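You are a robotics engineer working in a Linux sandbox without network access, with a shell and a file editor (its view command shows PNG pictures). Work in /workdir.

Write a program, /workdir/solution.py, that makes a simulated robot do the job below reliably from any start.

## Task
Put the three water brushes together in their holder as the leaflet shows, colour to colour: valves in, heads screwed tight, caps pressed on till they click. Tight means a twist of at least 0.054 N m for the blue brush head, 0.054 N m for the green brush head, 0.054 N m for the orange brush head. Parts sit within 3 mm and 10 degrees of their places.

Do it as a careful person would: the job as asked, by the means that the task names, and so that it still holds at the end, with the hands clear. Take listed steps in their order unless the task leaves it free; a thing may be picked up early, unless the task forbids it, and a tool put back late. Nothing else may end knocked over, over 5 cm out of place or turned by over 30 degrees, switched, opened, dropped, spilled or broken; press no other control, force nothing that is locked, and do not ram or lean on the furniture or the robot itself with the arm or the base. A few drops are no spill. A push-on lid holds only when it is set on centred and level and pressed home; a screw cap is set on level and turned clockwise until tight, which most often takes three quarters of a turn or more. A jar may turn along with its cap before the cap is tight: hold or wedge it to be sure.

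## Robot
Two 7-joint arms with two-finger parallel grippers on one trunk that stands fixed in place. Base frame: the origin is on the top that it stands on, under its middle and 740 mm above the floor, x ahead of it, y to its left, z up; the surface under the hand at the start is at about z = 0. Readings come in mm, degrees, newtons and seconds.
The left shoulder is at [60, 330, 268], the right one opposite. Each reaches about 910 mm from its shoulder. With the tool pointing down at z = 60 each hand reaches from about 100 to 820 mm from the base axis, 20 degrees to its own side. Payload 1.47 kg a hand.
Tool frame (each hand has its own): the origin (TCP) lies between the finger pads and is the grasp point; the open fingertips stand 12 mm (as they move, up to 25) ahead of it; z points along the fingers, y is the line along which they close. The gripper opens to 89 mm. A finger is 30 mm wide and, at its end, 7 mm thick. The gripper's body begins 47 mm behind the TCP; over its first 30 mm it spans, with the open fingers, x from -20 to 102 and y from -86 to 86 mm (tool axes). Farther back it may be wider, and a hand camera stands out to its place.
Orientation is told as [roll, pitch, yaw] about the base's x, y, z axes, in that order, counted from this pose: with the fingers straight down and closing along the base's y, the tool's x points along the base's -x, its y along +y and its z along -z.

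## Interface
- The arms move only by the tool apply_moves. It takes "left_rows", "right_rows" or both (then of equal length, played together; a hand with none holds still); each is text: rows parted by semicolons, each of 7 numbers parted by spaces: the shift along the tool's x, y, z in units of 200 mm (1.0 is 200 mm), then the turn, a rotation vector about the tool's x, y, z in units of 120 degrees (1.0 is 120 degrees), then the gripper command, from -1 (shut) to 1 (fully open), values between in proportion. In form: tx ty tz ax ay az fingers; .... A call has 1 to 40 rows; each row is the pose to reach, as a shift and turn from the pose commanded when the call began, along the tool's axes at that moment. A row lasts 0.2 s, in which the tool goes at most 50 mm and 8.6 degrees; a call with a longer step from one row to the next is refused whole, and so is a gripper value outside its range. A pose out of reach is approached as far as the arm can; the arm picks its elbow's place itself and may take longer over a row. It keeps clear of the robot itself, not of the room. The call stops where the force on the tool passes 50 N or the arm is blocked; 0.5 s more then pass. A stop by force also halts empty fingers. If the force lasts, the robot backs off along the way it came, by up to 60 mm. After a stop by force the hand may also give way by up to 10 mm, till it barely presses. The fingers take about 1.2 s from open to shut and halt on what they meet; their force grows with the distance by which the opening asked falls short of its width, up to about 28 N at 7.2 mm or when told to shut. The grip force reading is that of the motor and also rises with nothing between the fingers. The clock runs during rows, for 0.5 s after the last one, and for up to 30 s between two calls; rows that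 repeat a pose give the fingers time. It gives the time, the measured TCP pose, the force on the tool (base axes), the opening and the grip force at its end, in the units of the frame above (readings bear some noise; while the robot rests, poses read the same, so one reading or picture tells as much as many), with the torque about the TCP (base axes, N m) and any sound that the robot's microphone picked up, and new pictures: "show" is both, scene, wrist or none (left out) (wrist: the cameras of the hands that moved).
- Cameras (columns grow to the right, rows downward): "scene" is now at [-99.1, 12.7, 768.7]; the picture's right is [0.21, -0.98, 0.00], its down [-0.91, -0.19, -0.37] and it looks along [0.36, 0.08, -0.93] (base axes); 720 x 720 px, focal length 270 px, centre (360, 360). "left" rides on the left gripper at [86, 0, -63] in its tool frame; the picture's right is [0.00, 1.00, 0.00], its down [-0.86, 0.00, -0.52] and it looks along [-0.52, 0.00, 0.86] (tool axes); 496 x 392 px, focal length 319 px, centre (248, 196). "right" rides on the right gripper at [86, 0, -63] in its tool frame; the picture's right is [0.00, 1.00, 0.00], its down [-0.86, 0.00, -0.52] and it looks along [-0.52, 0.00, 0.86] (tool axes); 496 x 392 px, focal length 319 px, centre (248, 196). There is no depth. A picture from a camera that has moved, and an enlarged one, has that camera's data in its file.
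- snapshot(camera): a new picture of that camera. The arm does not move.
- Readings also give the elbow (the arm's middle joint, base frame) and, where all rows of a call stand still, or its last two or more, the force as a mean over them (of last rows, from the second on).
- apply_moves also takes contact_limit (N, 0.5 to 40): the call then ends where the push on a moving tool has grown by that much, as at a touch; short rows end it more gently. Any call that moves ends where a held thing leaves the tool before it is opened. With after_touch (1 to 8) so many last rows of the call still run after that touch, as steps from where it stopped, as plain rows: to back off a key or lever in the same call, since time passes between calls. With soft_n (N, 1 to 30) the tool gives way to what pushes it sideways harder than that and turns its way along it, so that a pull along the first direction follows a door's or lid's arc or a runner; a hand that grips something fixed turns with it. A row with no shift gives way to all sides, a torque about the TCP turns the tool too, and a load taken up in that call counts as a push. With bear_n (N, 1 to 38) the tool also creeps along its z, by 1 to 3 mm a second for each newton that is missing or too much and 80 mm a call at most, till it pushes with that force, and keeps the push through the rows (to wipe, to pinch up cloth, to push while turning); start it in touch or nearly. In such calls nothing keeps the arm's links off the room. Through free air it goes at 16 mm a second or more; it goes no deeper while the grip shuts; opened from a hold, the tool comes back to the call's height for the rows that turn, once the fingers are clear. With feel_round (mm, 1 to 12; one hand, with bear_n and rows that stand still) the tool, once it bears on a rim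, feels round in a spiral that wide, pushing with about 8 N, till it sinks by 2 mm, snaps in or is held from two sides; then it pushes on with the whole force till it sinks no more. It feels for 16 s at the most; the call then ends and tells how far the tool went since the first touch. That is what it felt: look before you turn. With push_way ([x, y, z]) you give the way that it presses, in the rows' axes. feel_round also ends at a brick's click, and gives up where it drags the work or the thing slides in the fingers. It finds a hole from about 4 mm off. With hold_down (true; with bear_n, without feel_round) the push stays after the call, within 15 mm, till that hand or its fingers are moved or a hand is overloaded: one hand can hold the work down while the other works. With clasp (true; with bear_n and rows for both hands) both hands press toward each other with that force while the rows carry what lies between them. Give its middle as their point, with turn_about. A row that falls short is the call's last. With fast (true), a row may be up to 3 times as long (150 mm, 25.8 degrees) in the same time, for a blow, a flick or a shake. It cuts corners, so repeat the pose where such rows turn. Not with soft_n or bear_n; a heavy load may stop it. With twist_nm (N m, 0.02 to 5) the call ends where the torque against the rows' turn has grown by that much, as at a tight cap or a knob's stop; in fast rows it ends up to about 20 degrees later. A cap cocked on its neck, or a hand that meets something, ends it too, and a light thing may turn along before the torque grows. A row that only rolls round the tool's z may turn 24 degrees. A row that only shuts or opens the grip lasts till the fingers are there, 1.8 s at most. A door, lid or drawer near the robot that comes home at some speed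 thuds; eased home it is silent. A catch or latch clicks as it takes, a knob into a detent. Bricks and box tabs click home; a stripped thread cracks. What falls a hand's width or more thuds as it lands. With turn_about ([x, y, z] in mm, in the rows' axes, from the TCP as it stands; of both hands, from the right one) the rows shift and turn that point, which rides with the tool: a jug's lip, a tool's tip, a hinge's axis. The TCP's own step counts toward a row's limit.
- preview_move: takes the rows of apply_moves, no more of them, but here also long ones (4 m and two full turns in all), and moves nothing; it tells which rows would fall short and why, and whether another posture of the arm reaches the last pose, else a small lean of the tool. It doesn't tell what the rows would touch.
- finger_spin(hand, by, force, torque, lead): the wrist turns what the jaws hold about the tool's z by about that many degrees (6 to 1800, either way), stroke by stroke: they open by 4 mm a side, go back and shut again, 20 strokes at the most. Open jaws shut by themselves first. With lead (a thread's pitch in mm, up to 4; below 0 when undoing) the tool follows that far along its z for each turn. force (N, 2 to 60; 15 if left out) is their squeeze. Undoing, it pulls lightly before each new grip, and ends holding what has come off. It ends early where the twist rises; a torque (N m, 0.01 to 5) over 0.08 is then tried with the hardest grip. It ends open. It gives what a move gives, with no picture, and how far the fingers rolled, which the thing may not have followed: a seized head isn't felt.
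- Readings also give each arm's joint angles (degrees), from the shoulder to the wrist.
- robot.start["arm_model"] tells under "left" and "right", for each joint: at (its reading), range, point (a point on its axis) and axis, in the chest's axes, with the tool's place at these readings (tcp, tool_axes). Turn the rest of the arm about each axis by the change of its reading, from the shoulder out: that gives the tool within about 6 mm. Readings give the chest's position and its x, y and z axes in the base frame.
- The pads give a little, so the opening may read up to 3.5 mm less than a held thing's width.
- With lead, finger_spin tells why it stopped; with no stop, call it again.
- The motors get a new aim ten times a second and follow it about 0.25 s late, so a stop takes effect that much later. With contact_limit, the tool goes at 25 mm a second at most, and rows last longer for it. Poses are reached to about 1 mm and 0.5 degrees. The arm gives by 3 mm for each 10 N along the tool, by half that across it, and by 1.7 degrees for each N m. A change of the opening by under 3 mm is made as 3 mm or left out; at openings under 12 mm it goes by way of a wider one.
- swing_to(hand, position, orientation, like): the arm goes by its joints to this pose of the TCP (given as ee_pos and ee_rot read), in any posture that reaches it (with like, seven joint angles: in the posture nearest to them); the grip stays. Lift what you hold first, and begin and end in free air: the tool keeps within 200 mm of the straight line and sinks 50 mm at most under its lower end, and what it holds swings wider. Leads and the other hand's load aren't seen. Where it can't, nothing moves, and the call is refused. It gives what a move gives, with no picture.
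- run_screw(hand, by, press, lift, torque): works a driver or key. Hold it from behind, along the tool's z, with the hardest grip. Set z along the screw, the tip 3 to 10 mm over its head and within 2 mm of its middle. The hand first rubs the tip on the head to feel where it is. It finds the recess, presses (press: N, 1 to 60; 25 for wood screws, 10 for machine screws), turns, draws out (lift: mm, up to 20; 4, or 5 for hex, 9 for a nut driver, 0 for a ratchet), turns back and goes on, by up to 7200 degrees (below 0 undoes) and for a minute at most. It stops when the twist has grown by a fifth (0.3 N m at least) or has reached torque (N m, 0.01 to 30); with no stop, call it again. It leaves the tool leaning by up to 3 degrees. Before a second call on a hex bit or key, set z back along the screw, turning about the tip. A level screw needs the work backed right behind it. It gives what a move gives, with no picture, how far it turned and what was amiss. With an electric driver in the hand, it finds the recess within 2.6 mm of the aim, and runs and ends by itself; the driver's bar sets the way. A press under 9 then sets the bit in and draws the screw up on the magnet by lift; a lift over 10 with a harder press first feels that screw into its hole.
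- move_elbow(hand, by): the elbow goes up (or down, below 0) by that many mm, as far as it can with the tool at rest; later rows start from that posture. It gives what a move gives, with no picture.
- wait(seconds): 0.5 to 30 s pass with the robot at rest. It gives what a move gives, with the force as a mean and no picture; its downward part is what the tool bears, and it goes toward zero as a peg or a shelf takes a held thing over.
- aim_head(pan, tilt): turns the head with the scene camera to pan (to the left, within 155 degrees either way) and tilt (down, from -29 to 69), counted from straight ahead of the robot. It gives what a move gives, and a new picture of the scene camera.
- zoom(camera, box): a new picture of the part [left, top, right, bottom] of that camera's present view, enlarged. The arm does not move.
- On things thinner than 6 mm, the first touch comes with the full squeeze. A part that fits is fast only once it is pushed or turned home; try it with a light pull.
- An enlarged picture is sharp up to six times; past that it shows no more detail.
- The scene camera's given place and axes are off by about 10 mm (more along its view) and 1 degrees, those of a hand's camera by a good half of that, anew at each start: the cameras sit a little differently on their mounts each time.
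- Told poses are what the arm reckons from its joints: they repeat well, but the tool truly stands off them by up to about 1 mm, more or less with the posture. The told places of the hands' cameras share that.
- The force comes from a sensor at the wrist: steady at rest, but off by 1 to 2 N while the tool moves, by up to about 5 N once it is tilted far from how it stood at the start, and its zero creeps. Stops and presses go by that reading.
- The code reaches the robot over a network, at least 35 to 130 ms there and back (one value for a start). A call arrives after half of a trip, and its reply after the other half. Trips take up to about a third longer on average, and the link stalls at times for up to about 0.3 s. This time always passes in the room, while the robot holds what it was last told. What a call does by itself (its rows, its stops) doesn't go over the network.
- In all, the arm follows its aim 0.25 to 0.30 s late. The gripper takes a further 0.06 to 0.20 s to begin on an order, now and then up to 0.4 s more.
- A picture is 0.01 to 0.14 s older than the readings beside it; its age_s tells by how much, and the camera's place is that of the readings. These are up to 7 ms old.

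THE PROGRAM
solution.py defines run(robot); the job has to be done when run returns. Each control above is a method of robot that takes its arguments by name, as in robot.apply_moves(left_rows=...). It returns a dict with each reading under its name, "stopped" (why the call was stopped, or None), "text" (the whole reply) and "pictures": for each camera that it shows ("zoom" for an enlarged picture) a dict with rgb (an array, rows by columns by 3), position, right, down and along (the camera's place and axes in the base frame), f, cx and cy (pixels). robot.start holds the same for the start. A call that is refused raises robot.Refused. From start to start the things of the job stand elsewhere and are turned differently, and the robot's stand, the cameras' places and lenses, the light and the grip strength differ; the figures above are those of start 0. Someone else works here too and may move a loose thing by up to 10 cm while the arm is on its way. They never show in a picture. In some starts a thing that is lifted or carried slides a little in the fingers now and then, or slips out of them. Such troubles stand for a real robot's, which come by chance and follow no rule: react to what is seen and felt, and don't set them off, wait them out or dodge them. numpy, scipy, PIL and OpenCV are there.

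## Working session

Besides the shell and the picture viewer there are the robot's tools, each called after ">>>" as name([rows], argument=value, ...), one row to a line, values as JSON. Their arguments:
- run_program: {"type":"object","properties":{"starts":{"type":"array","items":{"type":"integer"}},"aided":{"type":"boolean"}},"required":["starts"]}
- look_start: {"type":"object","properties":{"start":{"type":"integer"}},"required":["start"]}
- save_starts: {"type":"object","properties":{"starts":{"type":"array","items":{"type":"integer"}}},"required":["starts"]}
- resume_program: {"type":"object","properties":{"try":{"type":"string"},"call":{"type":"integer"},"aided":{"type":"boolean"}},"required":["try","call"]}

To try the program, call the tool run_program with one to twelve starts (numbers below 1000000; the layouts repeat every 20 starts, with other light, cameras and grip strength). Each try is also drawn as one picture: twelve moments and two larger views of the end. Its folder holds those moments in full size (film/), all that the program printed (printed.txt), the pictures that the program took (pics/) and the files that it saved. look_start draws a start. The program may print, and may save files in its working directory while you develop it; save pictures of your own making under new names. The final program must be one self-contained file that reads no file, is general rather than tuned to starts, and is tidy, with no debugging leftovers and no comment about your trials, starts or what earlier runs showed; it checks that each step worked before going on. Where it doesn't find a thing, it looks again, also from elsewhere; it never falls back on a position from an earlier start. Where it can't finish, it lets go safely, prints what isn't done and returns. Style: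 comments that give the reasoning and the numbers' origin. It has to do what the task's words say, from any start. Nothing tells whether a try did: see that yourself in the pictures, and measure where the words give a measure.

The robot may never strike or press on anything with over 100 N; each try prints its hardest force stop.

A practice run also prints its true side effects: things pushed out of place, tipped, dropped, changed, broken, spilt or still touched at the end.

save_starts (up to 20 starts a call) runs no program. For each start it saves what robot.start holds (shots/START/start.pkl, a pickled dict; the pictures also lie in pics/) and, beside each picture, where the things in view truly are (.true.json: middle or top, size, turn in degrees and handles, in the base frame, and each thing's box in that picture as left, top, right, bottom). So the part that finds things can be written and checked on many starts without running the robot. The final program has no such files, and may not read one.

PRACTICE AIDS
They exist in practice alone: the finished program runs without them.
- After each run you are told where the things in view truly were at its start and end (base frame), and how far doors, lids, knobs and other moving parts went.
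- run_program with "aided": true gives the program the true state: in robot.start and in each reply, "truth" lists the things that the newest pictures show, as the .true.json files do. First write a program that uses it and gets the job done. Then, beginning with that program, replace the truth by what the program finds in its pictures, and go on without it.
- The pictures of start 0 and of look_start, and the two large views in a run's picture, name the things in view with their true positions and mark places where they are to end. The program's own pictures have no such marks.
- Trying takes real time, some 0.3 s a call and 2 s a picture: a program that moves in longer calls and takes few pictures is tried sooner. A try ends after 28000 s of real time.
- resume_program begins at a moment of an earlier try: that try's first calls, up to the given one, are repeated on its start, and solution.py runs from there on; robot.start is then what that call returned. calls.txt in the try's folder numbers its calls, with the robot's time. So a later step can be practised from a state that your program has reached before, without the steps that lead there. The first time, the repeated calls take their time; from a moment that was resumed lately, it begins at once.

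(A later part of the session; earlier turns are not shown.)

```bash
cd /workdir; cat src/i_plan.py src/j_scout.py
```

```text
# ---------------------------------------------------------------------------------------------------
# Choosing how to grip a part and how to set it in
# ---------------------------------------------------------------------------------------------------

STAND_OFF = 55.0  # how far from a part the hand looks at it before it closes in

Hold = collections.namedtuple("Hold", "tool cost fit_to_set")
Grasp = collections.namedtuple("Grasp", "hand tool opening way posture cost")
Nudge = collections.namedtuple("Nudge", "hand posture part tool stroke rolls after")


@functools.lru_cache
def holds(kind):
    """Tool poses in a part's frame that have its axis between the pads, the hand on its +x side."""
    shape, found = shape_of(kind, COLOURS[0]), []
    (first, last), tip = shape.grip, fingertip(2 * shape.radius)
    pad_middle, pad_half = np.array([0, tip - PAD_LENGTH / 2]), np.array([PAD_HALF_WIDTH, PAD_LENGTH / 2]) - PAD_CORNER
    wanted = min(14, last - first - 0.8)  # the length of axis between the pads that holds a part straight
    axis = np.arange(-80, 80, 0.1)[:, None] * UP
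    # The pads reach past the axis by depth: nearly to the table, half as far, or (standing parts) to their middle.
    depths = {shape.radius - 1.3: 0.0, shape.radius / 2: 1.5, PAD_HALF_WIDTH: 0.0}
    for lean, side, depth in itertools.product(range(0, 151, 15), (1, -1), depths):
        tool = turn(y=lean) @ frame((0, 0, 0), -UP, (side, 0, 0))
        tool[0, 3] = PAD_CORNER - depth - (pad_middle @ tool[0, :3:2] - pad_half @ np.abs(tool[0, :3:2]))
        on_pad = corner_distance(np.abs(carry(inverse(tool), axis)[:, ::2] - pad_middle) - pad_half) < PAD_CORNER
        low, high = axis[on_pad, 2][[0, -1]]
        for inset in np.linspace(0.8, last - first - wanted, 1 + int(last - first) // 14):
            rise = first + inset - low if lean <= 90 else last - inset - high
            length = min(last, high + rise) - max(first, low + rise)
            # The own camera should see the part's lower end and its seat from the side, not from above.
            camera = shift(z=rise) @ tool @ CAMERA_MOUNT
            view, below = unit(camera[:3, 3] - first * UP), carry(inverse(camera), -np.arange(0, 31, 6)[:, None] * UP)
            cost = 1.5 * view[2] ** 2 + 3 * (np.abs(below[:, 1]) > CAMERA_SPREAD * below[:, 2]).mean()
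            cost += depths[depth] + 3 * max(0, 1 - length / wanted) + (lean > 135)
            found.append(Hold(shift(z=rise) @ tool, cost, lean <= 105 and (shape.square or abs(view[2]) < 0.9)))
    return found


def crowding(room, wanted):
    return 3 * np.maximum(0, 1 - room / wanted) ** 2


def plan_setting(hand, part, hold, seat, leeway=0.0):
    """From which side to set a part, held like this, on its seat: (turn about the seat, posture, cost).

    With some leeway the fingers may come down on the brush or the holder that much before the part is home.
    """
    world, shape = hand.world, part.shape
    turns = np.array([turn(z=angle) for angle in range(0, 360, 90 if shape.square else 20)])
    tools = seat @ turns @ hold
    load = gripper_balls(2 * shape.radius + 10)
    lift = shift(z=shape.sinks + 35)
    ways = np.stack([lift @ tools, tools, tools @ shift(z=-STAND_OFF / 2), tools @ shift(z=-STAND_OFF)], 1)
    large = world.clearance(carry_balls(ways, load[load[:, 3] > 4]), part).min(1)
    fingers = world.clearance(carry_balls(tools, gripper_balls(2 * shape.radius)), part)
    best, mouth = (None, None, np.inf), carry(seat, ring(shape.radius, shape.sinks)[::4])
    for k in np.flatnonzero((large > 3 - leeway) & (fingers > 0.3 - leeway)):
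        posture, cost = hand.postures(ways[k], load)
        eye = (shift(z=shape.sinks + 8) @ tools[k] @ CAMERA_MOUNT)[:3, 3]
        cost += crowding(large[k], 12) + 3 * world.blocked(mouth, eye, NO_SCREENS, world.brush(part.colour)).mean()
        best = min(best, (turns[k], posture, cost), key=lambda option: option[2])
    return best


def clear_grasps(part, world, to_set):
    """The grasps for which the gripper has room, the cheapest first: (cost, hold, tool, opening, way)."""
    shape, options, chance = part.shape, [], np.random.default_rng(part.failures)
    usable = [k for k, hold in enumerate(holds(part.kind)) if hold.fit_to_set or not to_set]
    rolls = np.array([turn(z=angle) for angle in range(0, 360, 90 if shape.square else 15)])
    index, tools = np.repeat(usable, len(rolls)), np.vstack([part.pose @ rolls @ holds(part.kind)[k].tool for k in usable])
    keep = (tools[:, 2, 2] < -0.45) & (np.abs(tools[:, 2, 1]) < 0.55)
    index, tools = index[keep], tools[keep]
    body = carry_balls(part.pose, shape.balls * (1, 1, 1, 0.8))
    bedded_in = world.clearance(body, part)  # below zero for a part that is stuck half way onto its seat
    # The hand closes in from above, within the plane of its pads, or else along its fingers.
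    from_above = unit(UP - tools[:, 2, 1, None] * tools[:, :3, 1])
    for (play, price), (ways, toll) in itertools.product(((6, 0), (2.2, 1.2)), ((from_above, 0), (-tools[:, :3, 2], 0.5))):
        opening = 2 * (shape.radius + play)
        alive, room = np.arange(len(tools)), np.full(len(tools), np.inf)
        for back, least in ((0, 0.8), (8, 1.5), (22, 1.5), (38, 1.5), (STAND_OFF, 4)):
            balls = carry_balls(tools[alive], gripper_balls(opening))
            balls[..., :3] += back * ways[alive, None]
            # Large balls are drawn less exactly and ride farther from the camera's aim: 3 mm more for them.
            balls[..., 3] += 3 * (balls[..., 3] > 6)
            gaps = world.clearance(balls, part)
            if back:
                room[alive] = np.minimum(room[alive], gaps)
                lifted = body[None].repeat(len(alive), 0)
                lifted[..., :3] += back * ways[alive, None]
                gaps[world.clearance(lifted, part) < min(bedded_in, 0) - 0.5] = 0
            alive = alive[gaps > least]
        for k in alive:
            cost = holds(part.kind)[index[k]].cost + price + toll + crowding(room[k], 7)
            cost += 5 * abs(tools[k, 2, 1]) + 8 * max(0, tools[k, 2, 2] + 0.65)
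            cost += chance.uniform(0, 2 * part.failures)  # what has failed is not tried in just the same way
            options.append((cost, index[k], tools[k], opening, ways[k]))
    return sorted(options, key=lambda option: option[0])


def plan_grasp(part, hands, seat=None):
    """The best grasp of a part; with a seat, one in which it can be set there without gripping it anew."""
    settings, postures, best = {}, {}, None
    for cost, k, tool, opening, way in clear_grasps(part, hands[0].world, seat is not None):
        if best is not None and (cost + 1 > best.cost or len(postures) > 60):
            break
        for hand in hands:
            # Grasps that differ by a few mm only are alike to the arm.
            key = (hand.name, *np.round(tool[:3, :3], 1).flat, *np.round(tool[:3, 3] / 12), *np.round(way, 1))
            if key not in postures:
                postures[key] = hand.postures([shift(*STAND_OFF * way) @ tool, tool], gripper_balls(opening))
            posture, total = postures[key][0], cost + postures[key][1]
            if seat is not None and total < (np.inf if best is None else best.cost):
                if (hand.name, k) not in settings:
                    settings[hand.name, k] = plan_setting(hand, part, holds(part.kind)[k].tool, seat)[2]
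                total += settings[hand.name, k]
            if total < (np.inf if best is None else best.cost):
                best = Grasp(hand, inverse(part.pose) @ tool, opening, way, posture, total)
    return best


@contextlib.contextmanager
def imagined(part, place):
    """Plan as if a part were somewhere else."""
    real, part.pose = part.pose, place
    try:
        yield
    finally:
        part.pose = real


def placings(hand, part, foot):
    """The ways in which a hand can put what it holds on this spot: (cost, pose at rest, tool, posture)."""
    world, shape, hold, options = hand.world, part.shape, inverse(hand.in_hand), []
    upright = part.kind == "valve" and hold[2, 2] < -0.45
    load = gripper_balls(2 * shape.radius + 10)
    for yaw in range(0, 360, 45):
        place = resting_poses(shape, foot, [yaw])[1 if upright else 0]
        # Pads that reach past the part would meet the table first; the part then falls the last bit.
        tool = shift(z=max(0, 1 - (carry_balls(place @ hold, load) @ (0, 0, 1, -1)).min())) @ place @ hold
        room = world.clearance(carry_balls(shift(z=10) @ tool, load), part)
        if room > 8 and world.distance(carry(place, shape.balls[:, :3]), part, floor=False).min() > 30:
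            posture, cost = hand.postures([shift(z=STAND_OFF) @ tool, tool], load)
            if posture is not None:
                options.append((cost + 0.15 * np.abs(posture - hand.q).sum(), place, tool, posture))
    return sorted(options, key=lambda option: option[0])


def plan_putting_aside(hand, part, hands):
    """Where to put a held part so that it can be gripped well afterwards: (pose at rest, tool, posture)."""
    world, best, usable = hand.world, (np.inf,), 0
    spots = np.array([(x, y, 0.0) for x in range(130, 500, 25) for y in range(-200, 450, 25)])
    # Free table at hand height is wanted, and some way off the holder, where the brushes will stand.
    space = np.minimum(world.distance(spots + 8 * UP, part, floor=False),
                       np.linalg.norm((spots - world.holder[:3, 3]) * (1, 0.6, 0), axis=1) - 55)
    merit = np.minimum(space, 100) - 0.05 * np.linalg.norm(spots - hand.tool[:3, 3], axis=1)
    for _ in range(12):
        foot = spots[merit.argmax()]
        merit[np.linalg.norm(spots - foot, axis=1) < 60] = -np.inf
        for cost, place, tool, posture in placings(hand, part, foot)[:5]:
            if best[0] > 2.5:
                with imagined(part, place):
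                    grasp = plan_grasp(part, hands, world.seat(part))
                cost = cost / 2 + (100 if grasp is None else grasp.cost)
                best = min(best, (cost, place, tool, posture), key=lambda option: option[0])
        usable += best[0] < 100
        if best[0] < 3 + usable:  # the longer the search, the less choosy
            break
    if np.isinf(best[0]):
        raise Setback(f"there is no free place for the {part}")
    return best[1:]


def neighbours(part, world):
    """The loose parts that lie so near to this one that a finger may not fit between them."""
    balls = carry_balls(part.pose, part.shape.balls)
    return [one for one in world.parts if one is not part and one.pose is not None and not one.seated
            and (one.distance(balls[:, :3]) - balls[:, 3]).min() < 16]


def grip_room(part, world):
    """The room for a plain grasp from above: that on its tighter side, and a share of that on both."""
    tools = np.array([part.pose @ turn(z=roll) @ hold.tool for roll in range(0, 360, 90) for hold in holds(part.kind)])
    balls = gripper_balls(2 * part.shape.radius + 6)
    gaps = world.distance(carry(tools[tools[:, 2, 2] < -0.8], balls[:, :3]), part, floor=False) - balls[:, 3]
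    sides = np.array([gaps[:, side * balls[:, 1] >= 0].min(1) for side in (-1, 1)])
    return (np.minimum(sides.min(0), 8) + 0.3 * np.minimum(sides, 18).sum(0)).max(initial=-50)


def nudges(part):
    """How shut fingertips can shift a lying part: (its pose afterwards, stroke, rolls, the tips' first places).

    A round part rolls under them, half as far as they go, a head in an arc about its tip. They slide if
    they pull along a part, so that way it is pushed from an end, though never by its bristles.
    """
    shape, along = part.shape, heading(part.yaw)
    across = np.cross(UP, along)
    first, crest, last = carry(part.pose, np.outer((0, np.mean(shape.grip), shape.length), UP))
    for far in () if shape.square else (-18, -12, -6, 6, 12, 18):
        swing = np.degrees(-far / np.linalg.norm(last - crest))
        move = shift(*last) @ turn(z=swing) @ shift(*-last) if shape.droop else shift(*far * across)
        # The tips' end face is flat for 12 mm to either side, and the part must stay under it.
        tips = [frame(crest + shape.radius * UP + aside * across, -UP, side * across)
                for aside in sorted(range(-11, 12), key=lambda aside: abs(aside + far / 2)) if abs(aside + far) <= 11
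                for side in (1, -1)]
        yield move @ part.pose, 2 * far * across, True, tips
    for (end, way), far in itertools.product([(first, along), (last, -along)][:1 if shape.droop else 2], (15, 30, 45, 65)):
        # The tips come down 4 mm short of the end: low on it, or else where they pass over the board.
        tips = [frame(end - (half + 4) * way + aside * across + z * UP, -UP, side * wide)
                for z in (3 - shape.radius, shape.radius - 4.5) for wide, half in ((across, 7), (along, PAD_HALF_WIDTH))
                for aside in (0, -half / 2, half / 2) for side in (1, -1)]
        yield shift(*far * way) @ part.pose, (far + 4) * way, False, tips


def plan_nudge(wanted, hands):
    """The nudge, of this part or of a neighbour, that makes the most room to grip it."""
    world, load, options = hands[0].world, gripper_balls(0), []
    now = grip_room(wanted, world)
    for part in (one for one in [wanted] + neighbours(wanted, world) if abs(one.pose[2, 2]) < 0.4):
        # Lifted by 4 mm, the part's balls leave out the table and the holder's flat tabs.
        balls = carry_balls(part.pose, part.shape.balls) + (0, 0, 4, 0)
        for after, stroke, rolls, tips in nudges(part):
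            path = np.linspace(balls, carry_balls(after, part.shape.balls) + (0, 0, 4, 0), 9)
            with imagined(part, after):
                gain = grip_room(wanted, world) - now - 0.02 * np.linalg.norm(stroke)
            if gain < 0.3 or world.clearance(path, part).min() < min(world.clearance(balls, part), 1) - 0.5:
                continue
            for k, tip in enumerate(tips):
                tool = tip @ shift(z=-fingertip(0))
                tools = np.array([shift(*stroke * share) @ tool for share in np.linspace(0, 1, 6)])
                room = world.clearance(carry_balls(tools, load), part).min()
                if room > 1.2:
                    options.append((crowding(room, 4) + k / len(tips) - gain, part, tool, stroke, rolls, after))
    for _, part, tool, stroke, rolls, after in sorted(options, key=lambda option: option[0])[:80]:
        for hand in sorted(hands, key=lambda one: np.linalg.norm(one.arm.shoulder - part.middle)):
            posture, _ = hand.postures([shift(z=STAND_OFF) @ tool, tool, shift(*stroke) @ tool], load)
            if posture is not None:
                return Nudge(hand, posture, part, tool, stroke, rolls, after)
    raise Setback(f"the fingers cannot get at the {wanted}")

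# ---------------------------------------------------------------------------------------------------
# Going round to look
# ---------------------------------------------------------------------------------------------------

# Where a camera stands (x, y, z) and the places (x, y) that it is aimed at. The first round covers the
# table within the arms' reach twice over; the second looks from nearer the robot and from the sides.
ROUNDS = ([((x, y, 410), [(440, y), (210, y)]) for x, y in ((380, 340), (370, 170), (370, 30), (380, -140))],
          [((x, y, 360), [(x + 190, y), (x - 60, y + aside)])
           for x, y, aside in ((290, 420, 20), (230, 210, 0), (230, 20, 0), (260, -200, -60))])
SEEN = 0.5  # a part that is there has 0.6 or more of its outline on edges, one that is not below 0.45


class Scout:
    """Keeps the map of the table and the poses of the loose parts up to date."""

    def __init__(self, world, hands):
        self.world, self.hands = world, hands

    def by_reach(self, point):
        """The hands, the one on that side first. The work lies about 100 mm left of the robot's middle."""
        return self.hands if point[1] > 100 else self.hands[::-1]

    def wide_pictures(self, stations):
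        pictures = []
        for eye, aims in stations:
            hand = self.by_reach(eye)[0]
            for aim in aims:
                posture, _ = hand.viewpoint(np.array(eye, float), (*aim, 0))
                if posture is not None:
                    with contextlib.suppress(Setback):  # the other pictures overlap this one
                        hand.go_to(posture, FULL_OPENING)
                        pictures.append(hand.picture())
        return pictures

    def set_up(self, pictures):
        """Learn the table's tint and the cameras' true places, and find the holder."""
        world, own = self.world, [[p for p in pictures if p.hand is hand] for hand in self.hands]
        table = np.dstack([MAP_POINTS, np.zeros(MAP_SHAPE)])[50:210:4, 75:435:4]  # mostly bare, near the robot
        for hand, some in zip(self.hands, own):
            hand.table_tint = np.median(np.vstack([tint(p.sample(p.rgb, p.project(table)))[p.inside(p.project(table))]
                                                   for p in some]), 0)
            calibrate(hand, some)
        holder = find_fixture(PATCHES, 2 * HOLDER_HALF[2], pictures, world, range(0, 360, 6))
        if holder is not None:
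            add_holder(world, holder)
            board = find_fixture(BOARD, BOARD_HALF[2], pictures, world, range(0, 180, 6))
            landmarks = [(outline_of(PATCHES), holder)] + [(outline_of(BOARD), board)] * (board is not None)
            for hand, some in zip(self.hands, own):
                calibrate(hand, some, landmarks, world.hidden)
            add_holder(world, find_fixture(PATCHES, 2 * HOLDER_HALF[2], pictures, world, range(0, 360, 6)))

    def survey(self, wanted):
        """Map the table, check the known parts and find the lost ones; look from elsewhere for the wanted ones."""
        world, pictures = self.world, []
        for stations in ROUNDS:
            pictures += self.wide_pictures(stations)
            if world.holder is None:
                self.set_up(pictures)
            if world.holder is None:
                continue
            world.boxes = {name: box for name, box in world.boxes.items() if not name.startswith(("board", "peg"))}
            board = find_fixture(BOARD, BOARD_HALF[2], pictures, world, range(0, 180, 6))
            if board is not None:
                add_board(world, board, pictures)
            for part in world.parts:
                if part.pose is not None and not part.seated:
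                    if fit_part(part, part.pose, pictures, world.hidden, (1, 1, 2), (2.5, 1.5))[1] < SEEN:
                        part.pose = None
            map_table(world, pictures)
            self.find_lost(Search(pictures, world))
            map_clutter(world)
            if all(part.pose is not None for part in wanted):
                return
        raise Setback("the holder is not to be seen" if world.holder is None else
                      "not to be seen: " + ", ".join(str(part) for part in wanted if part.pose is None))

    def find_lost(self, search):
        """Give each lost part its likeliest place, then go and look closely; if it is not there, try the next."""
        held, choices = [hand.held for hand in self.hands], {}
        lost = [part for part in self.world.parts if part.pose is None and part not in held]
        for part in sorted(lost, key=lambda one: one.kind == "valve"):  # other parts have dark spots too
            choices[part] = []
            for score, foot, yaw in search.spots(part):
                place, support = best_pose(part, foot, yaw, search.pictures, self.world)
                choices[part].append((support + score / 2, place))
                if support > 0.7 and score > 0.55:
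                    break
            choices[part].sort(key=lambda choice: -choice[0])
            part.pose = choices[part][0][1] if choices[part] else None
        for part in sorted((one for one in lost if one.pose is not None), key=lambda one: -one.middle[1]):
            if self.inspect(part):
                continue
            first = carry(choices[part][0][1], [part.shape.length / 2 * UP])[0]
            for _, foot, yaw in [spot for spot in search.spots(part) if np.linalg.norm(spot[1] - first) > 20][:4]:
                part.pose, support = best_pose(part, foot, yaw, search.pictures, self.world)
                if support > 0.3 and self.inspect(part):
                    break
                part.pose = None

    def take_view(self, hands, middle, ways, sights, without=(), beside=None):
        """Bring a camera to where it sees middle well; gives its hand, or None. The ways to the eye are (vector, cost).

        Each of the sights, sets of points, should be mostly in view. Beside is a hand that stays where it is.
        """
        world, rated, views = self.world, [], []
        screens, other = NO_SCREENS, None
        if beside is not None:
            screens, other = beside.screens(), beside.body()
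            other = np.vstack([other + (0, 0, -30, 0), other + (0, 0, 30, 0)])  # it will still rise and sink
        for way, cost in ways:
            eye = middle + way
            if world.distance(eye[None]) > 35 and world.fixed_distance(np.linspace(middle + way / 3, eye, 8)).min() > 0:
                if other is None or gap_between(np.r_[eye, 30][None], other) > ARM_GAP:
                    hidden = [world.blocked(points, eye, screens, without).mean() for points in sights]
                    rated.append((cost + 12 * sum(share ** 2 for share in hidden), eye))
        rated = [(cost, eye, hand) for cost, eye in sorted(rated, key=lambda option: option[0])[:40]
                 for hand in hands if np.linalg.norm(eye - hand.arm.shoulder) < 850]
        for _ in range(4):
            # A posture costs at least about 2.5, so the eyes that cannot come out best need no posture yet.
            while rated and rated[0][0] + 2.5 < min((view[0] for view in views), default=np.inf):
                cost, eye, hand = rated.pop(0)
                posture, strain = hand.viewpoint(eye, middle, other)
                if posture is not None:
                    views = sorted(views + [(cost + strain, hand, posture)], key=lambda view: view[0])
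            if views:
                _, hand, posture = views.pop(0)
                with contextlib.suppress(Setback):
                    (hand.go_to if beside is None else hand.travel)(posture, FULL_OPENING)
                    return hand
        return None

    def close_picture(self, around, ways, sights, without=()):
        middle = around.mean(0)
        hand = self.take_view(self.by_reach(middle), middle, ways, sights, without)
        if hand is None:
            raise Setback("no camera can be brought near")
        return hand.picture(around)

    def post_observer(self, hand, sights, without):
        """Bring the other camera to where it sees what this hand's own cannot: how far off things are."""
        middle = np.vstack(sights).mean(0)
        sight_line = unit(middle - (hand.tool @ CAMERA_MOUNT)[:3, 3])
        ways = [(distance * direction(azimuth, rise), 10 * (direction(azimuth, rise) @ sight_line) ** 2 + distance / 200)
                for azimuth in range(0, 360, 15) for rise in (6, 16, 28, 42) for distance in (280, 360, 450)]
        ways = [way for way in ways if way[1] < 9]
        return self.take_view([hand.other], middle, ways, sights, without, hand) is not None

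    def inspect(self, part, doubt=0.0):
        """Look at a part from both ends and set its pose right; forget it if it is not within doubt mm of there."""
        world, middle, yaw = self.world, part.middle, part.yaw
        around = middle + (part.shape.length / 2 + 14 + doubt) * np.vstack([np.eye(3), -np.eye(3)])
        slants = ((40, 55, 0), (-40, 55, 0), (0, 62, 0.5), (40, 72, 1), (-40, 72, 1), (0, 85, 2))  # swing, rise, cost
        pictures = [self.close_picture(around, [(260 * direction(yaw + side + swing, rise), cost) for swing, rise, cost in slants],
                                       [carry(part.pose, part.shape.balls[:, :3]) + 3 * UP]) for side in (0, 180)]
        feet = [middle] + [middle + doubt * heading(angle) for angle in range(0, 360, 60) if doubt]
        fits = [fit_part(part, part.pose, pictures, world.hidden, (3, 2, 8), (4, 2.5, 1.5, 1, 0.7))]
        for foot in feet:
            fits.append(best_pose(part, np.r_[foot[:2], world.ground(foot[:2])], yaw, pictures, world))
            if fits[-1][1] > 0.75:
                break
        place, support = likeliest(part, fits)
        part.pose = bedded(part.shape, place, world) if support > SEEN else None
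        return support > SEEN
```

```bash
cd /workdir; cat src/g_see.py; cat dev/harness.py; cat dev/s.sh
```

```text
# ---------------------------------------------------------------------------------------------------
# Finding things on the table
# ---------------------------------------------------------------------------------------------------

MAP_POINTS = MAP_CORNER + MAP_CELL * np.moveaxis(np.indices(MAP_SHAPE), 0, -1)
# The holder's frame lies in its top, at the middle socket, with the colour patches on the -x side.
PATCHES = [("deep " + colour, box_corners((6.5, 16, 0)) + (-17.5, (k - 1) * SOCKET_PITCH, 0))
           for k, colour in enumerate(COLOURS)]
BOARD = [("pale orange", box_corners(BOARD_HALF))]


def outline_of(pieces, mark=None):
    def outline(place, picture):
        found = silhouette(pieces, place, picture)
        if mark is not None and unit(picture.camera[:3, 3] - carry(place, mark[1])[0]) @ place[:3, 2] > 0.4:
            found += silhouette([mark], place, picture)
        return found
    return outline


class PlanView:
    """Wide pictures laid on a surface over the map, given by its heights."""

    def __init__(self, pictures, heights, world):
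        self.points = np.dstack([MAP_POINTS, np.broadcast_to(heights, MAP_SHAPE)])
        self.views = []
        for picture in pictures:
            pixels = picture.project(self.points).astype(np.float32)
            shown = picture.inside(pixels)
            hidden = shown[2::4, 2::4].copy()  # every fourth cell is enough to find what is hidden
            hidden[hidden] = world.hidden(self.points[2::4, 2::4][hidden], picture)
            hidden = cv2.resize(hidden.astype(np.uint8), MAP_SHAPE[::-1], interpolation=cv2.INTER_NEAREST)
            self.views.append((picture, pixels, shown & (cv2.dilate(hidden, disc(2)) == 0)))
        self.count = np.sum([shown for _, _, shown in self.views], 0)

    def each(self, colour):
        return [picture.sample(picture.likeness[colour], pixels) * shown for picture, pixels, shown in self.views]

    def mean(self, colour):
        return (np.sum(self.each(colour), 0) / (self.count + 0.3)).astype(np.float32)


def best_match(pieces, maps, yaws):
    """Where the pieces, seen from above, are most filled with their colours and least surrounded by them.

    Gives each cell's best score, up to 1, and the yaw that has it.
    """
    size = int(max(np.linalg.norm(corners[:, :2], axis=1).max() for _, corners in pieces) / MAP_CELL) + 6
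    scores = []
    for yaw in yaws:
        parts = []
        for colour in maps:
            inner = np.zeros((2 * size + 1,) * 2, np.uint8)
            for corners in (corners for name, corners in pieces if name == colour):
                cells = carry(turn(z=yaw), corners)[:, 1::-1] / MAP_CELL + size
                cv2.fillConvexPoly(inner, cv2.convexHull(np.round(cells * 16).astype(np.int32)), 1, shift=4)
            around = cv2.dilate(inner, disc(8 / MAP_CELL)) - cv2.dilate(inner, disc(2 / MAP_CELL))
            parts.append(cv2.filter2D(maps[colour], -1, inner / inner.sum() - around / around.sum()))
        scores.append(np.min(parts, 0))
    return np.max(scores, 0), np.asarray(yaws)[np.argmax(scores, 0)]


def find_fixture(pieces, height, pictures, world, yaws):
    """The pose of a large thing that stands level, or None."""
    view = PlanView(pictures, height, world)
    score, yaw = best_match(pieces, {colour: view.mean(colour) for colour, _ in pieces}, yaws)
    cell = np.unravel_index(score.argmax(), MAP_SHAPE)
    start = shift(*MAP_POINTS[cell], height) @ turn(z=yaw[cell])
    place, support = fit(outline_of(pieces), start, pictures, (6, 6, 0.5, 0.1, 0.1, 4), (7, 5, 3, 2), world.hidden)
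    return place if score.max() > 0.25 and support > 0.3 else None


def add_holder(world, place):
    world.holder = place
    world.boxes["holder"] = (place @ shift(z=-HOLDER_HALF[2]), HOLDER_HALF)
    for side in (-1, 1):  # the metal tabs by which it is bolted down, and their bolts
        foot = place @ shift(0, side * (HOLDER_HALF[1] + 10), -2 * HOLDER_HALF[2])
        world.boxes[f"tab {side}"], world.boxes[f"bolt {side}"] = (foot, (11, 10, 2.5)), (foot, (4, 4, 6))


def add_board(world, place, pictures):
    """The peg board has a row of holes, a row of thin pegs and a row of thick ones."""
    def darkness(side):
        holes = carry(place, [(side * PEG_PITCH, k * PEG_PITCH, BOARD_HALF[2]) for k in (-1, 0, 1)])[None]
        return sum((p.sample(p.rgb, p.project(holes)).sum(-1) * p.inside(p.project(holes))).sum() for p in pictures)

    world.boxes["board"] = (place, BOARD_HALF)
    for row, k in itertools.product((0, max((-1, 1), key=darkness)), (-1, 0, 1)):
        peg = place @ shift(row * PEG_PITCH, k * PEG_PITCH, -BOARD_HALF[2])
        world.boxes[f"peg {abs(row)} {k}"] = (peg, (6.5, 6.5, PEG_TOP) if row else (5, 5, PEG_TOP))


def map_table(world, pictures):
    """Where the pictures show bare table; it ends at the walls."""
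    bare = np.any([cv2.blur(value, (3, 3)) > 0.6 for value in PlanView(pictures, 0, world).each("table")], 0)
    labels, _ = ndimage.label(cv2.morphologyEx(bare.astype(np.uint8), cv2.MORPH_OPEN, disc(6 / MAP_CELL)))
    world.bare = labels == np.bincount(labels[labels > 0]).argmax()
    for axis in (0, 1):
        world.walls[axis] = MAP_CORNER[axis] + MAP_CELL * np.flatnonzero(world.bare.sum(1 - axis) > 15).max() - 6
    world.floor = 0.0
    map_clutter(world)


def map_clutter(world):
    """Whatever is neither bare table nor known is clutter, unless it is as small as a loose part."""
    points = np.dstack([MAP_POINTS, np.full(MAP_SHAPE, 8.0)])
    known = world.bare | (world.box_distance(points) < 25) | (world.part_distance(points) < 5)
    for pedestal in world.pedestals:
        known |= np.linalg.norm(MAP_POINTS - pedestal[:2], axis=-1) < 90
    clutter = cv2.morphologyEx((~known).astype(np.uint8), cv2.MORPH_OPEN, disc(26 / MAP_CELL))
    clutter = cv2.dilate(clutter, disc(16 / MAP_CELL)).astype(bool) & ~known  # gives back the rounded corners
    world.bare |= known & (world.part_distance(points) < 5)
    world.clutter = MAP_CELL * (ndimage.distance_transform_edt(~clutter) - ndimage.distance_transform_edt(clutter))


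def resting_poses(shape, foot, yaws):
    """How a part may rest over this point of the ground: lying (a head on its base and tip), or standing."""
    axes = [heading(yaw) - UP * np.sin(np.radians(shape.droop)) for yaw in yaws]
    lying = [frame(foot + UP * shape.rest_height, axis, UP) for axis in axes]
    standing = [frame(foot + UP * shape.length / 2, way * UP, heading(yaws[0])) for way in shape.stands]
    return [place @ shift(z=-shape.length / 2) for place in lying + standing]


class Search:
    """Looks for parts in wide pictures, on the table and on top of the peg board and the holder."""

    def __init__(self, pictures, world):
        self.pictures, self.world = pictures, world
        self.ground = world.ground(MAP_POINTS)
        self.low, self.high = (PlanView(pictures, self.ground + z, world) for z in (8, 18))
        # A part that lies close by clutter is at first taken for a piece of it, so its fringe counts half.
        fringe = (world.clutter > -18) & (world.clutter < 5) & ((world.walls - MAP_POINTS).min(-1) > 5)
        self.open = np.maximum(world.fixed_distance(self.low.points) > 1, 0.5 * fringe).astype(np.float32)

    def spots(self, part):
        """Where there is something of the part's colour and size: (score, foot, yaw), the best first."""
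        shape, found = part.shape, []
        lying = resting_poses(shape, np.zeros(3), [0])[0]
        cues = [([(colour, carry(lying, corners)) for colour, corners in shape.pieces], self.low, 1.0)]
        if shape.mark:  # dark specks are many, so the white dot counts for more
            cues = [([("dot", ring(4, 0))], self.high, 1.0), (cues[0][0], self.low, 0.7)]
        others = np.minimum(*(self.world.part_distance(view.points, part) for view in (self.low, self.high)))
        for pieces, view, weight in cues:
            colour = pieces[0][0]
            score, yaw = best_match(pieces, {colour: view.mean(colour) * (self.open > 0)}, range(0, 360, 10))
            score *= weight * self.open * (others > 3)
            for _ in range(5):
                cell = np.unravel_index(score.argmax(), MAP_SHAPE)
                found.append((score[cell], np.r_[MAP_POINTS[cell], self.ground[cell]], yaw[cell]))
                score[np.linalg.norm(MAP_POINTS - MAP_POINTS[cell], axis=-1) < 5 + shape.length / 3] = 0
        return sorted((entry for entry in found if entry[0] > 0.1), key=lambda entry: -entry[0])


def fit_part(part, start, pictures, hidden, spread, reaches, slack=0.7):
    """Fit a part that may be off by spread = (mm level, mm in height, degrees)."""
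    shape, (level, height, lean) = part.shape, spread
    moves = np.where(np.abs(start[2, :3]) > 0.7, height, level)
    return fit(outline_of(shape.pieces, shape.mark), start, pictures,
               (*moves, lean, lean, lean / 3 if shape.square else 1e-3), reaches, hidden, shape.length / 2, slack)


def likeliest(part, fits):
    # From above a valve's outline fits as well upside down, but upright it accounts for the dot too.
    return max(fits, key=lambda found: found[1] + (0.1 * found[0][2, 2] if part.shape.mark else 0))


def best_pose(part, foot, yaw, pictures, world, slack=0.7):
    """Try every way in which the part may rest there: the pose that fits best, and its support."""
    yaws = yaw + np.arange(0, 360, 60 if part.kind == "valve" else 180)
    pictures = [p for p in pictures if p.inside(p.project(foot))]
    fits = [fit_part(part, start, pictures, world.hidden, (4, 2, 10), (6, 4, 2.5, 1.5, 1, 0.7), slack)
            for start in resting_poses(part.shape, foot, yaws)]
    return likeliest(part, fits)


def bedded(shape, place, world):
    """A fitted pose set right by the rule that things rest on something, mostly in a usual way."""
    middle, axis = carry(place, [(0, 0, shape.length / 2)])[0], place[:3, 2]
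    usual = max(resting_poses(shape, middle * (1, 1, 0), [np.degrees(np.arctan2(axis[1], axis[0]))]),
                key=lambda option: option[:3, 2] @ axis)
    if usual[:3, 2] @ axis > np.cos(np.radians(5)):
        place = pose(usual[:3, :3], middle) @ shift(z=-shape.length / 2)
    if not shape.square and abs(axis[2]) < 0.9:
        place = frame(place[:3, 3], place[:3, 2], UP)
    along = np.linspace(0, shape.length, 25)
    under = carry(place, along[:, None] * UP)
    gaps = under[:, 2] - shape.radius_at(along) * np.sqrt(1.001 - place[2, 2] ** 2) - world.ground(under[:, :2])
    gap = gaps[gaps > -6].min(initial=6)
    return shift(z=-gap if gap < 3.5 else 0) @ place

# ======== dev harness (not part of the final program) ========
import pickle as _pk, sys as _sys, time as _time, os as _os, traceback as _tb
_job = run
_fit0,_fits,_Picture0,_cases,_world=fit,[],Picture,[],[]
class Picture(_Picture0):
    def __init__(s,data,hand):
        _Picture0.__init__(s,data,hand); s.call=data.get('call'); s.tool=hand.tool; _world[:]=[hand.world]
def fit(outline,start,pictures,spread,reaches,hidden=None,pivot=0.0,slack=0.7):
    r=_fit0(outline,start,pictures,spread,reaches,hidden,pivot,slack)
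    _fits.append(dict(model={n:c.cell_contents for n,c in zip(outline.__code__.co_freevars,outline.__closure__)},start=start,spread=spread,reaches=reaches,pivot=pivot,slack=slack,place=r[0],support=r[1],
        pics=[dict(call=p.call,hand=p.hand.name,err=p.hand.camera_error,tint=p.hand.table_tint,screens=p.screens,told=p.told,tool=p.tool) for p in pictures if len(pictures)<5]))
    return r
def note(what,**kw):
    f=lambda v: np.round(v,2).tolist() if not isinstance(v,(str,bool,type(None))) else v
    print('*',what,' '.join(f'{k}={f(v)}' for k,v in kw.items()))
    if not _cases: _cases.append(open('cases.pkl','wb'))
    w=_world[0] if _world else None
    _pk.dump(dict(what=what,kw=kw,call=REC.n,fits=_fits[-12:],boxes=w and w.boxes,holder=w and w.holder,parts=w and [(p.kind,p.colour,p.pose,p.seated) for p in w.parts]),_cases[0]); _cases[0].flush(); _fits.clear()
def _short(v):
    if isinstance(v,str): return v if len(v)<60 else '%d rows, last %s'%(v.count(';')+1,v.split(';')[-1])
    if isinstance(v,(list,tuple)): return [round(x,1) for x in v]
    return v
class _Rec:
    def __init__(s,robot,replay=None):
        s._r=robot; s.Refused=robot.Refused; s.n=0; s.replay=replay or []; s.truth={}; s.f=open('calls.pkl','wb')
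        s.start=s.replay[0][2] if s.replay else robot.start
        s._keep('start',{},s.start)
    def _keep(s,name,kw,rep):
        r=rep
        if isinstance(rep,dict):
            for t in rep.get('truth') or []: s.truth[t['name']]=t
            r=dict(rep); r['pictures']={k:{a:(cv2.imencode('.png',b)[1] if a=='rgb' else b) for a,b in p.items()} for k,p in (rep.get('pictures') or {}).items()}
        _pk.dump((name,kw,r),s.f); s.f.flush()
    def __getattr__(s,name):
        def f(**kw):
            s.n+=1
            try:
                if s.n<len(s.replay):
                    nm,k0,rep=s.replay[s.n]
                    if nm!=name: print('REPLAY MISMATCH',s.n,nm,name); raise SystemExit
                    if isinstance(rep,str): raise s.Refused(rep)
                else: rep=getattr(s._r,name)(**kw)
            except s.Refused as e:
                s._keep(name,kw,str(e)); print('  #%d %s REFUSED %s'%(s.n,name,e)); raise
            for p in (rep.get('pictures') or {}).values(): p['call']=s.n
            s._keep(name,kw,rep)
            h=kw.get('hand') or kw.get('camera') or ('left' if 'left_rows' in kw else 'right')
            if name in('snapshot','zoom'): print('  #%d %s %s'%(s.n,name,h))
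            else:
                extra=[l for l in rep['text'].split('\n') if not l.startswith(('stopped','t:','left_','right_','chest','left joints','right joints','head pan','truth'))]
                print('  #%d t%.0f %s %s'%(s.n,rep['t'],name[:6],h[0]),rep[h+'_ee_pos'],rep[h+'_ee_rot'],'F',rep[h+'_contact_force'],'Tz',rep[h+'_torque'][2],'w',rep[h+'_grip_width'],'q',[round(x) for x in rep[h+'_joint angles']],
                      {k:_short(v) for k,v in kw.items() if k not in('hand','position','orientation','left_rows','right_rows','push_way')} or '',(rep['stopped'] or '')[:140],extra or '')
            return rep
        return f
def load_calls(path,upto=None):
    out=[]
    with open(path,'rb') as f:
        while upto is None or len(out)<=upto:
            try: c=_pk.load(f)
            except Exception: break
            if isinstance(c[2],dict):
                for p in c[2]['pictures'].values(): p['rgb']=cv2.imdecode(p['rgb'],1)
            out.append(c)
    return out
def run(robot):
    out=_sys.stdout; _sys.stdout=open('log.txt','w',buffering=1); t0=_time.process_time()
    global REC
    REC=_Rec(robot,load_calls(*REPLAY) if REPLAY else None)
    try: _job(REC)
    except Exception: _tb.print_exc(file=_sys.stdout)
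    import resource; print('cpu',round(_time.process_time()-t0),'MB',resource.getrusage(0).ru_maxrss//1024); _sys.stdout.flush()
    out.write(''.join([l for l in open('log.txt') if not l.startswith(('  ','*','Done'))][-4:])[-400:]); _sys.stdout=out
def _state(hands,what,**kw):
    w=hands[0].world
    _pk.dump(dict(what=what,call=REC.n,kw=kw,world={k:v for k,v in w.__dict__.items() if k not in('parts','bare')},parts=[(p.kind,p.colour,p.pose,p.seated,p.failures) for p in w.parts],
        readings={k:v for k,v in hands[0].readings.items() if k not in('pictures','truth','text')},hands=[(h.name,h.held and w.parts.index(h.held),h.in_hand) for h in hands]),open('states.pkl','ab'))
_route0,_drag0,_aside0,_grasp0=Hand.route,plan_nudge,plan_putting_aside,plan_grasp
def _route(s,goal):
    try: return _route0(s,goal)
    except Setback:
        ends=np.array([s.q,goal]); print('* NOWAY',s.name,np.degrees(ends).round().tolist(),s.room(ends).round().tolist(),[f.name for f in _tb.extract_stack()[-6:-2]]); _state([s,s.other],'route',goal=goal); raise
Hand.route=_route
def plan_nudge(part,hands):
    _state(hands,'drag',part=hands[0].world.parts.index(part)); return _drag0(part,hands)
def plan_putting_aside(hand,part,hands):
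    _state(hands,'aside',hand=hand.name,part=hand.world.parts.index(part)); return _aside0(hand,part,hands)
#!/bin/bash
# s.sh RUNGLOB : compact summary of setbacks and such
for d in /workdir/runs/$1; do echo "== $(basename $d)"; python3 - $d <<'PY'
import sys,re
out=[];n=0
for l in open(sys.argv[1]+'/log.txt'):
    m=re.match(r'  #(\d+)',l)
    if m:
        n=m.group(1)
        if 'REFUSED' in l or 'hardest press' in l or 'leant' in l or 'thud' in l or 'crack' in l: 
            k=re.search(r"REFUSED.{0,30}|hardest press[^']*|thud|crack|\w+ leant",l).group(0)[:70]; out.append((n,k))
        continue
    l=l.strip().replace(' of the','').replace(' brush','').replace('Setback: ','!')
    if l.startswith('Done'): out.append((n,'+'+''.join(w[0] for w in l.split()[1:])))
    elif l.startswith('* NOWAY'): out.append((n,'NOWAY '+l.split()[2][0]+re.search(r"\] (\[-?\d.*?\]) ",l).group(1).replace('.0','')+l.split("'")[-6]))
    elif re.match(r'\* (nudge|aside)',l): out.append((n,' '.join(l.split()[1:4]).split(' at=')[0]))
    elif not l.startswith('*'): out.append((n,l[:90]))
seen={};res=[]
for n,k in out:
    seen[k]=seen.get(k,0)+1
    if seen[k]<=2 or k[0]=='+': res.append(k if k[0]=='+' else f'[{n} {k}]')
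print(' '.join(res)); r={k[:40]:v for k,v in seen.items() if v>2 and k[0]!='+'}
if r: print('   repeated:',r)
PY
done
```

```bash
cd /workdir; ls runs | tail -12; cat dev/c.sh; grep -n "finger" runs/018*5*/log.txt | head -5 | cut -c1-420
```

```text
016_start5
017_start0
017_start3
017_start4
017_start5
018_start0
018_start10
018_start12
018_start15
018_start5
018_start6
020_start12
#!/bin/bash
# c.sh RUN A B [WIDTH]: calls A..B, compact, with notes
awk -v a=$2 -v b=$3 '/^  #/{n=substr($1,2)+0} n>=a && n<=b' /workdir/runs/$1/log.txt | sed -E "s/'hardest press[^']*'(, )?//; s/'stops so far[^']*'//; s/\{'like[^}]*\}//; s/, /,/g; s/ t[0-9]+ / /; s/^  //; s/\[\]//; s/ of the//; s/the commanded pose.*//; s/stopped in //; s/ +/ /g" | cut -c1-${4:-190}
runs/018_start15/log.txt:916:Setback: the fingers cannot get at the orange barrel
runs/018_start15/log.txt:917:Setback: the fingers cannot get at the orange barrel
runs/018_start15/log.txt:918:Setback: the fingers cannot get at the orange barrel
runs/018_start15/log.txt:919:Setback: the fingers cannot get at the orange barrel
runs/018_start15/log.txt:920:Setback: the fingers cannot get at the orange barrel
```

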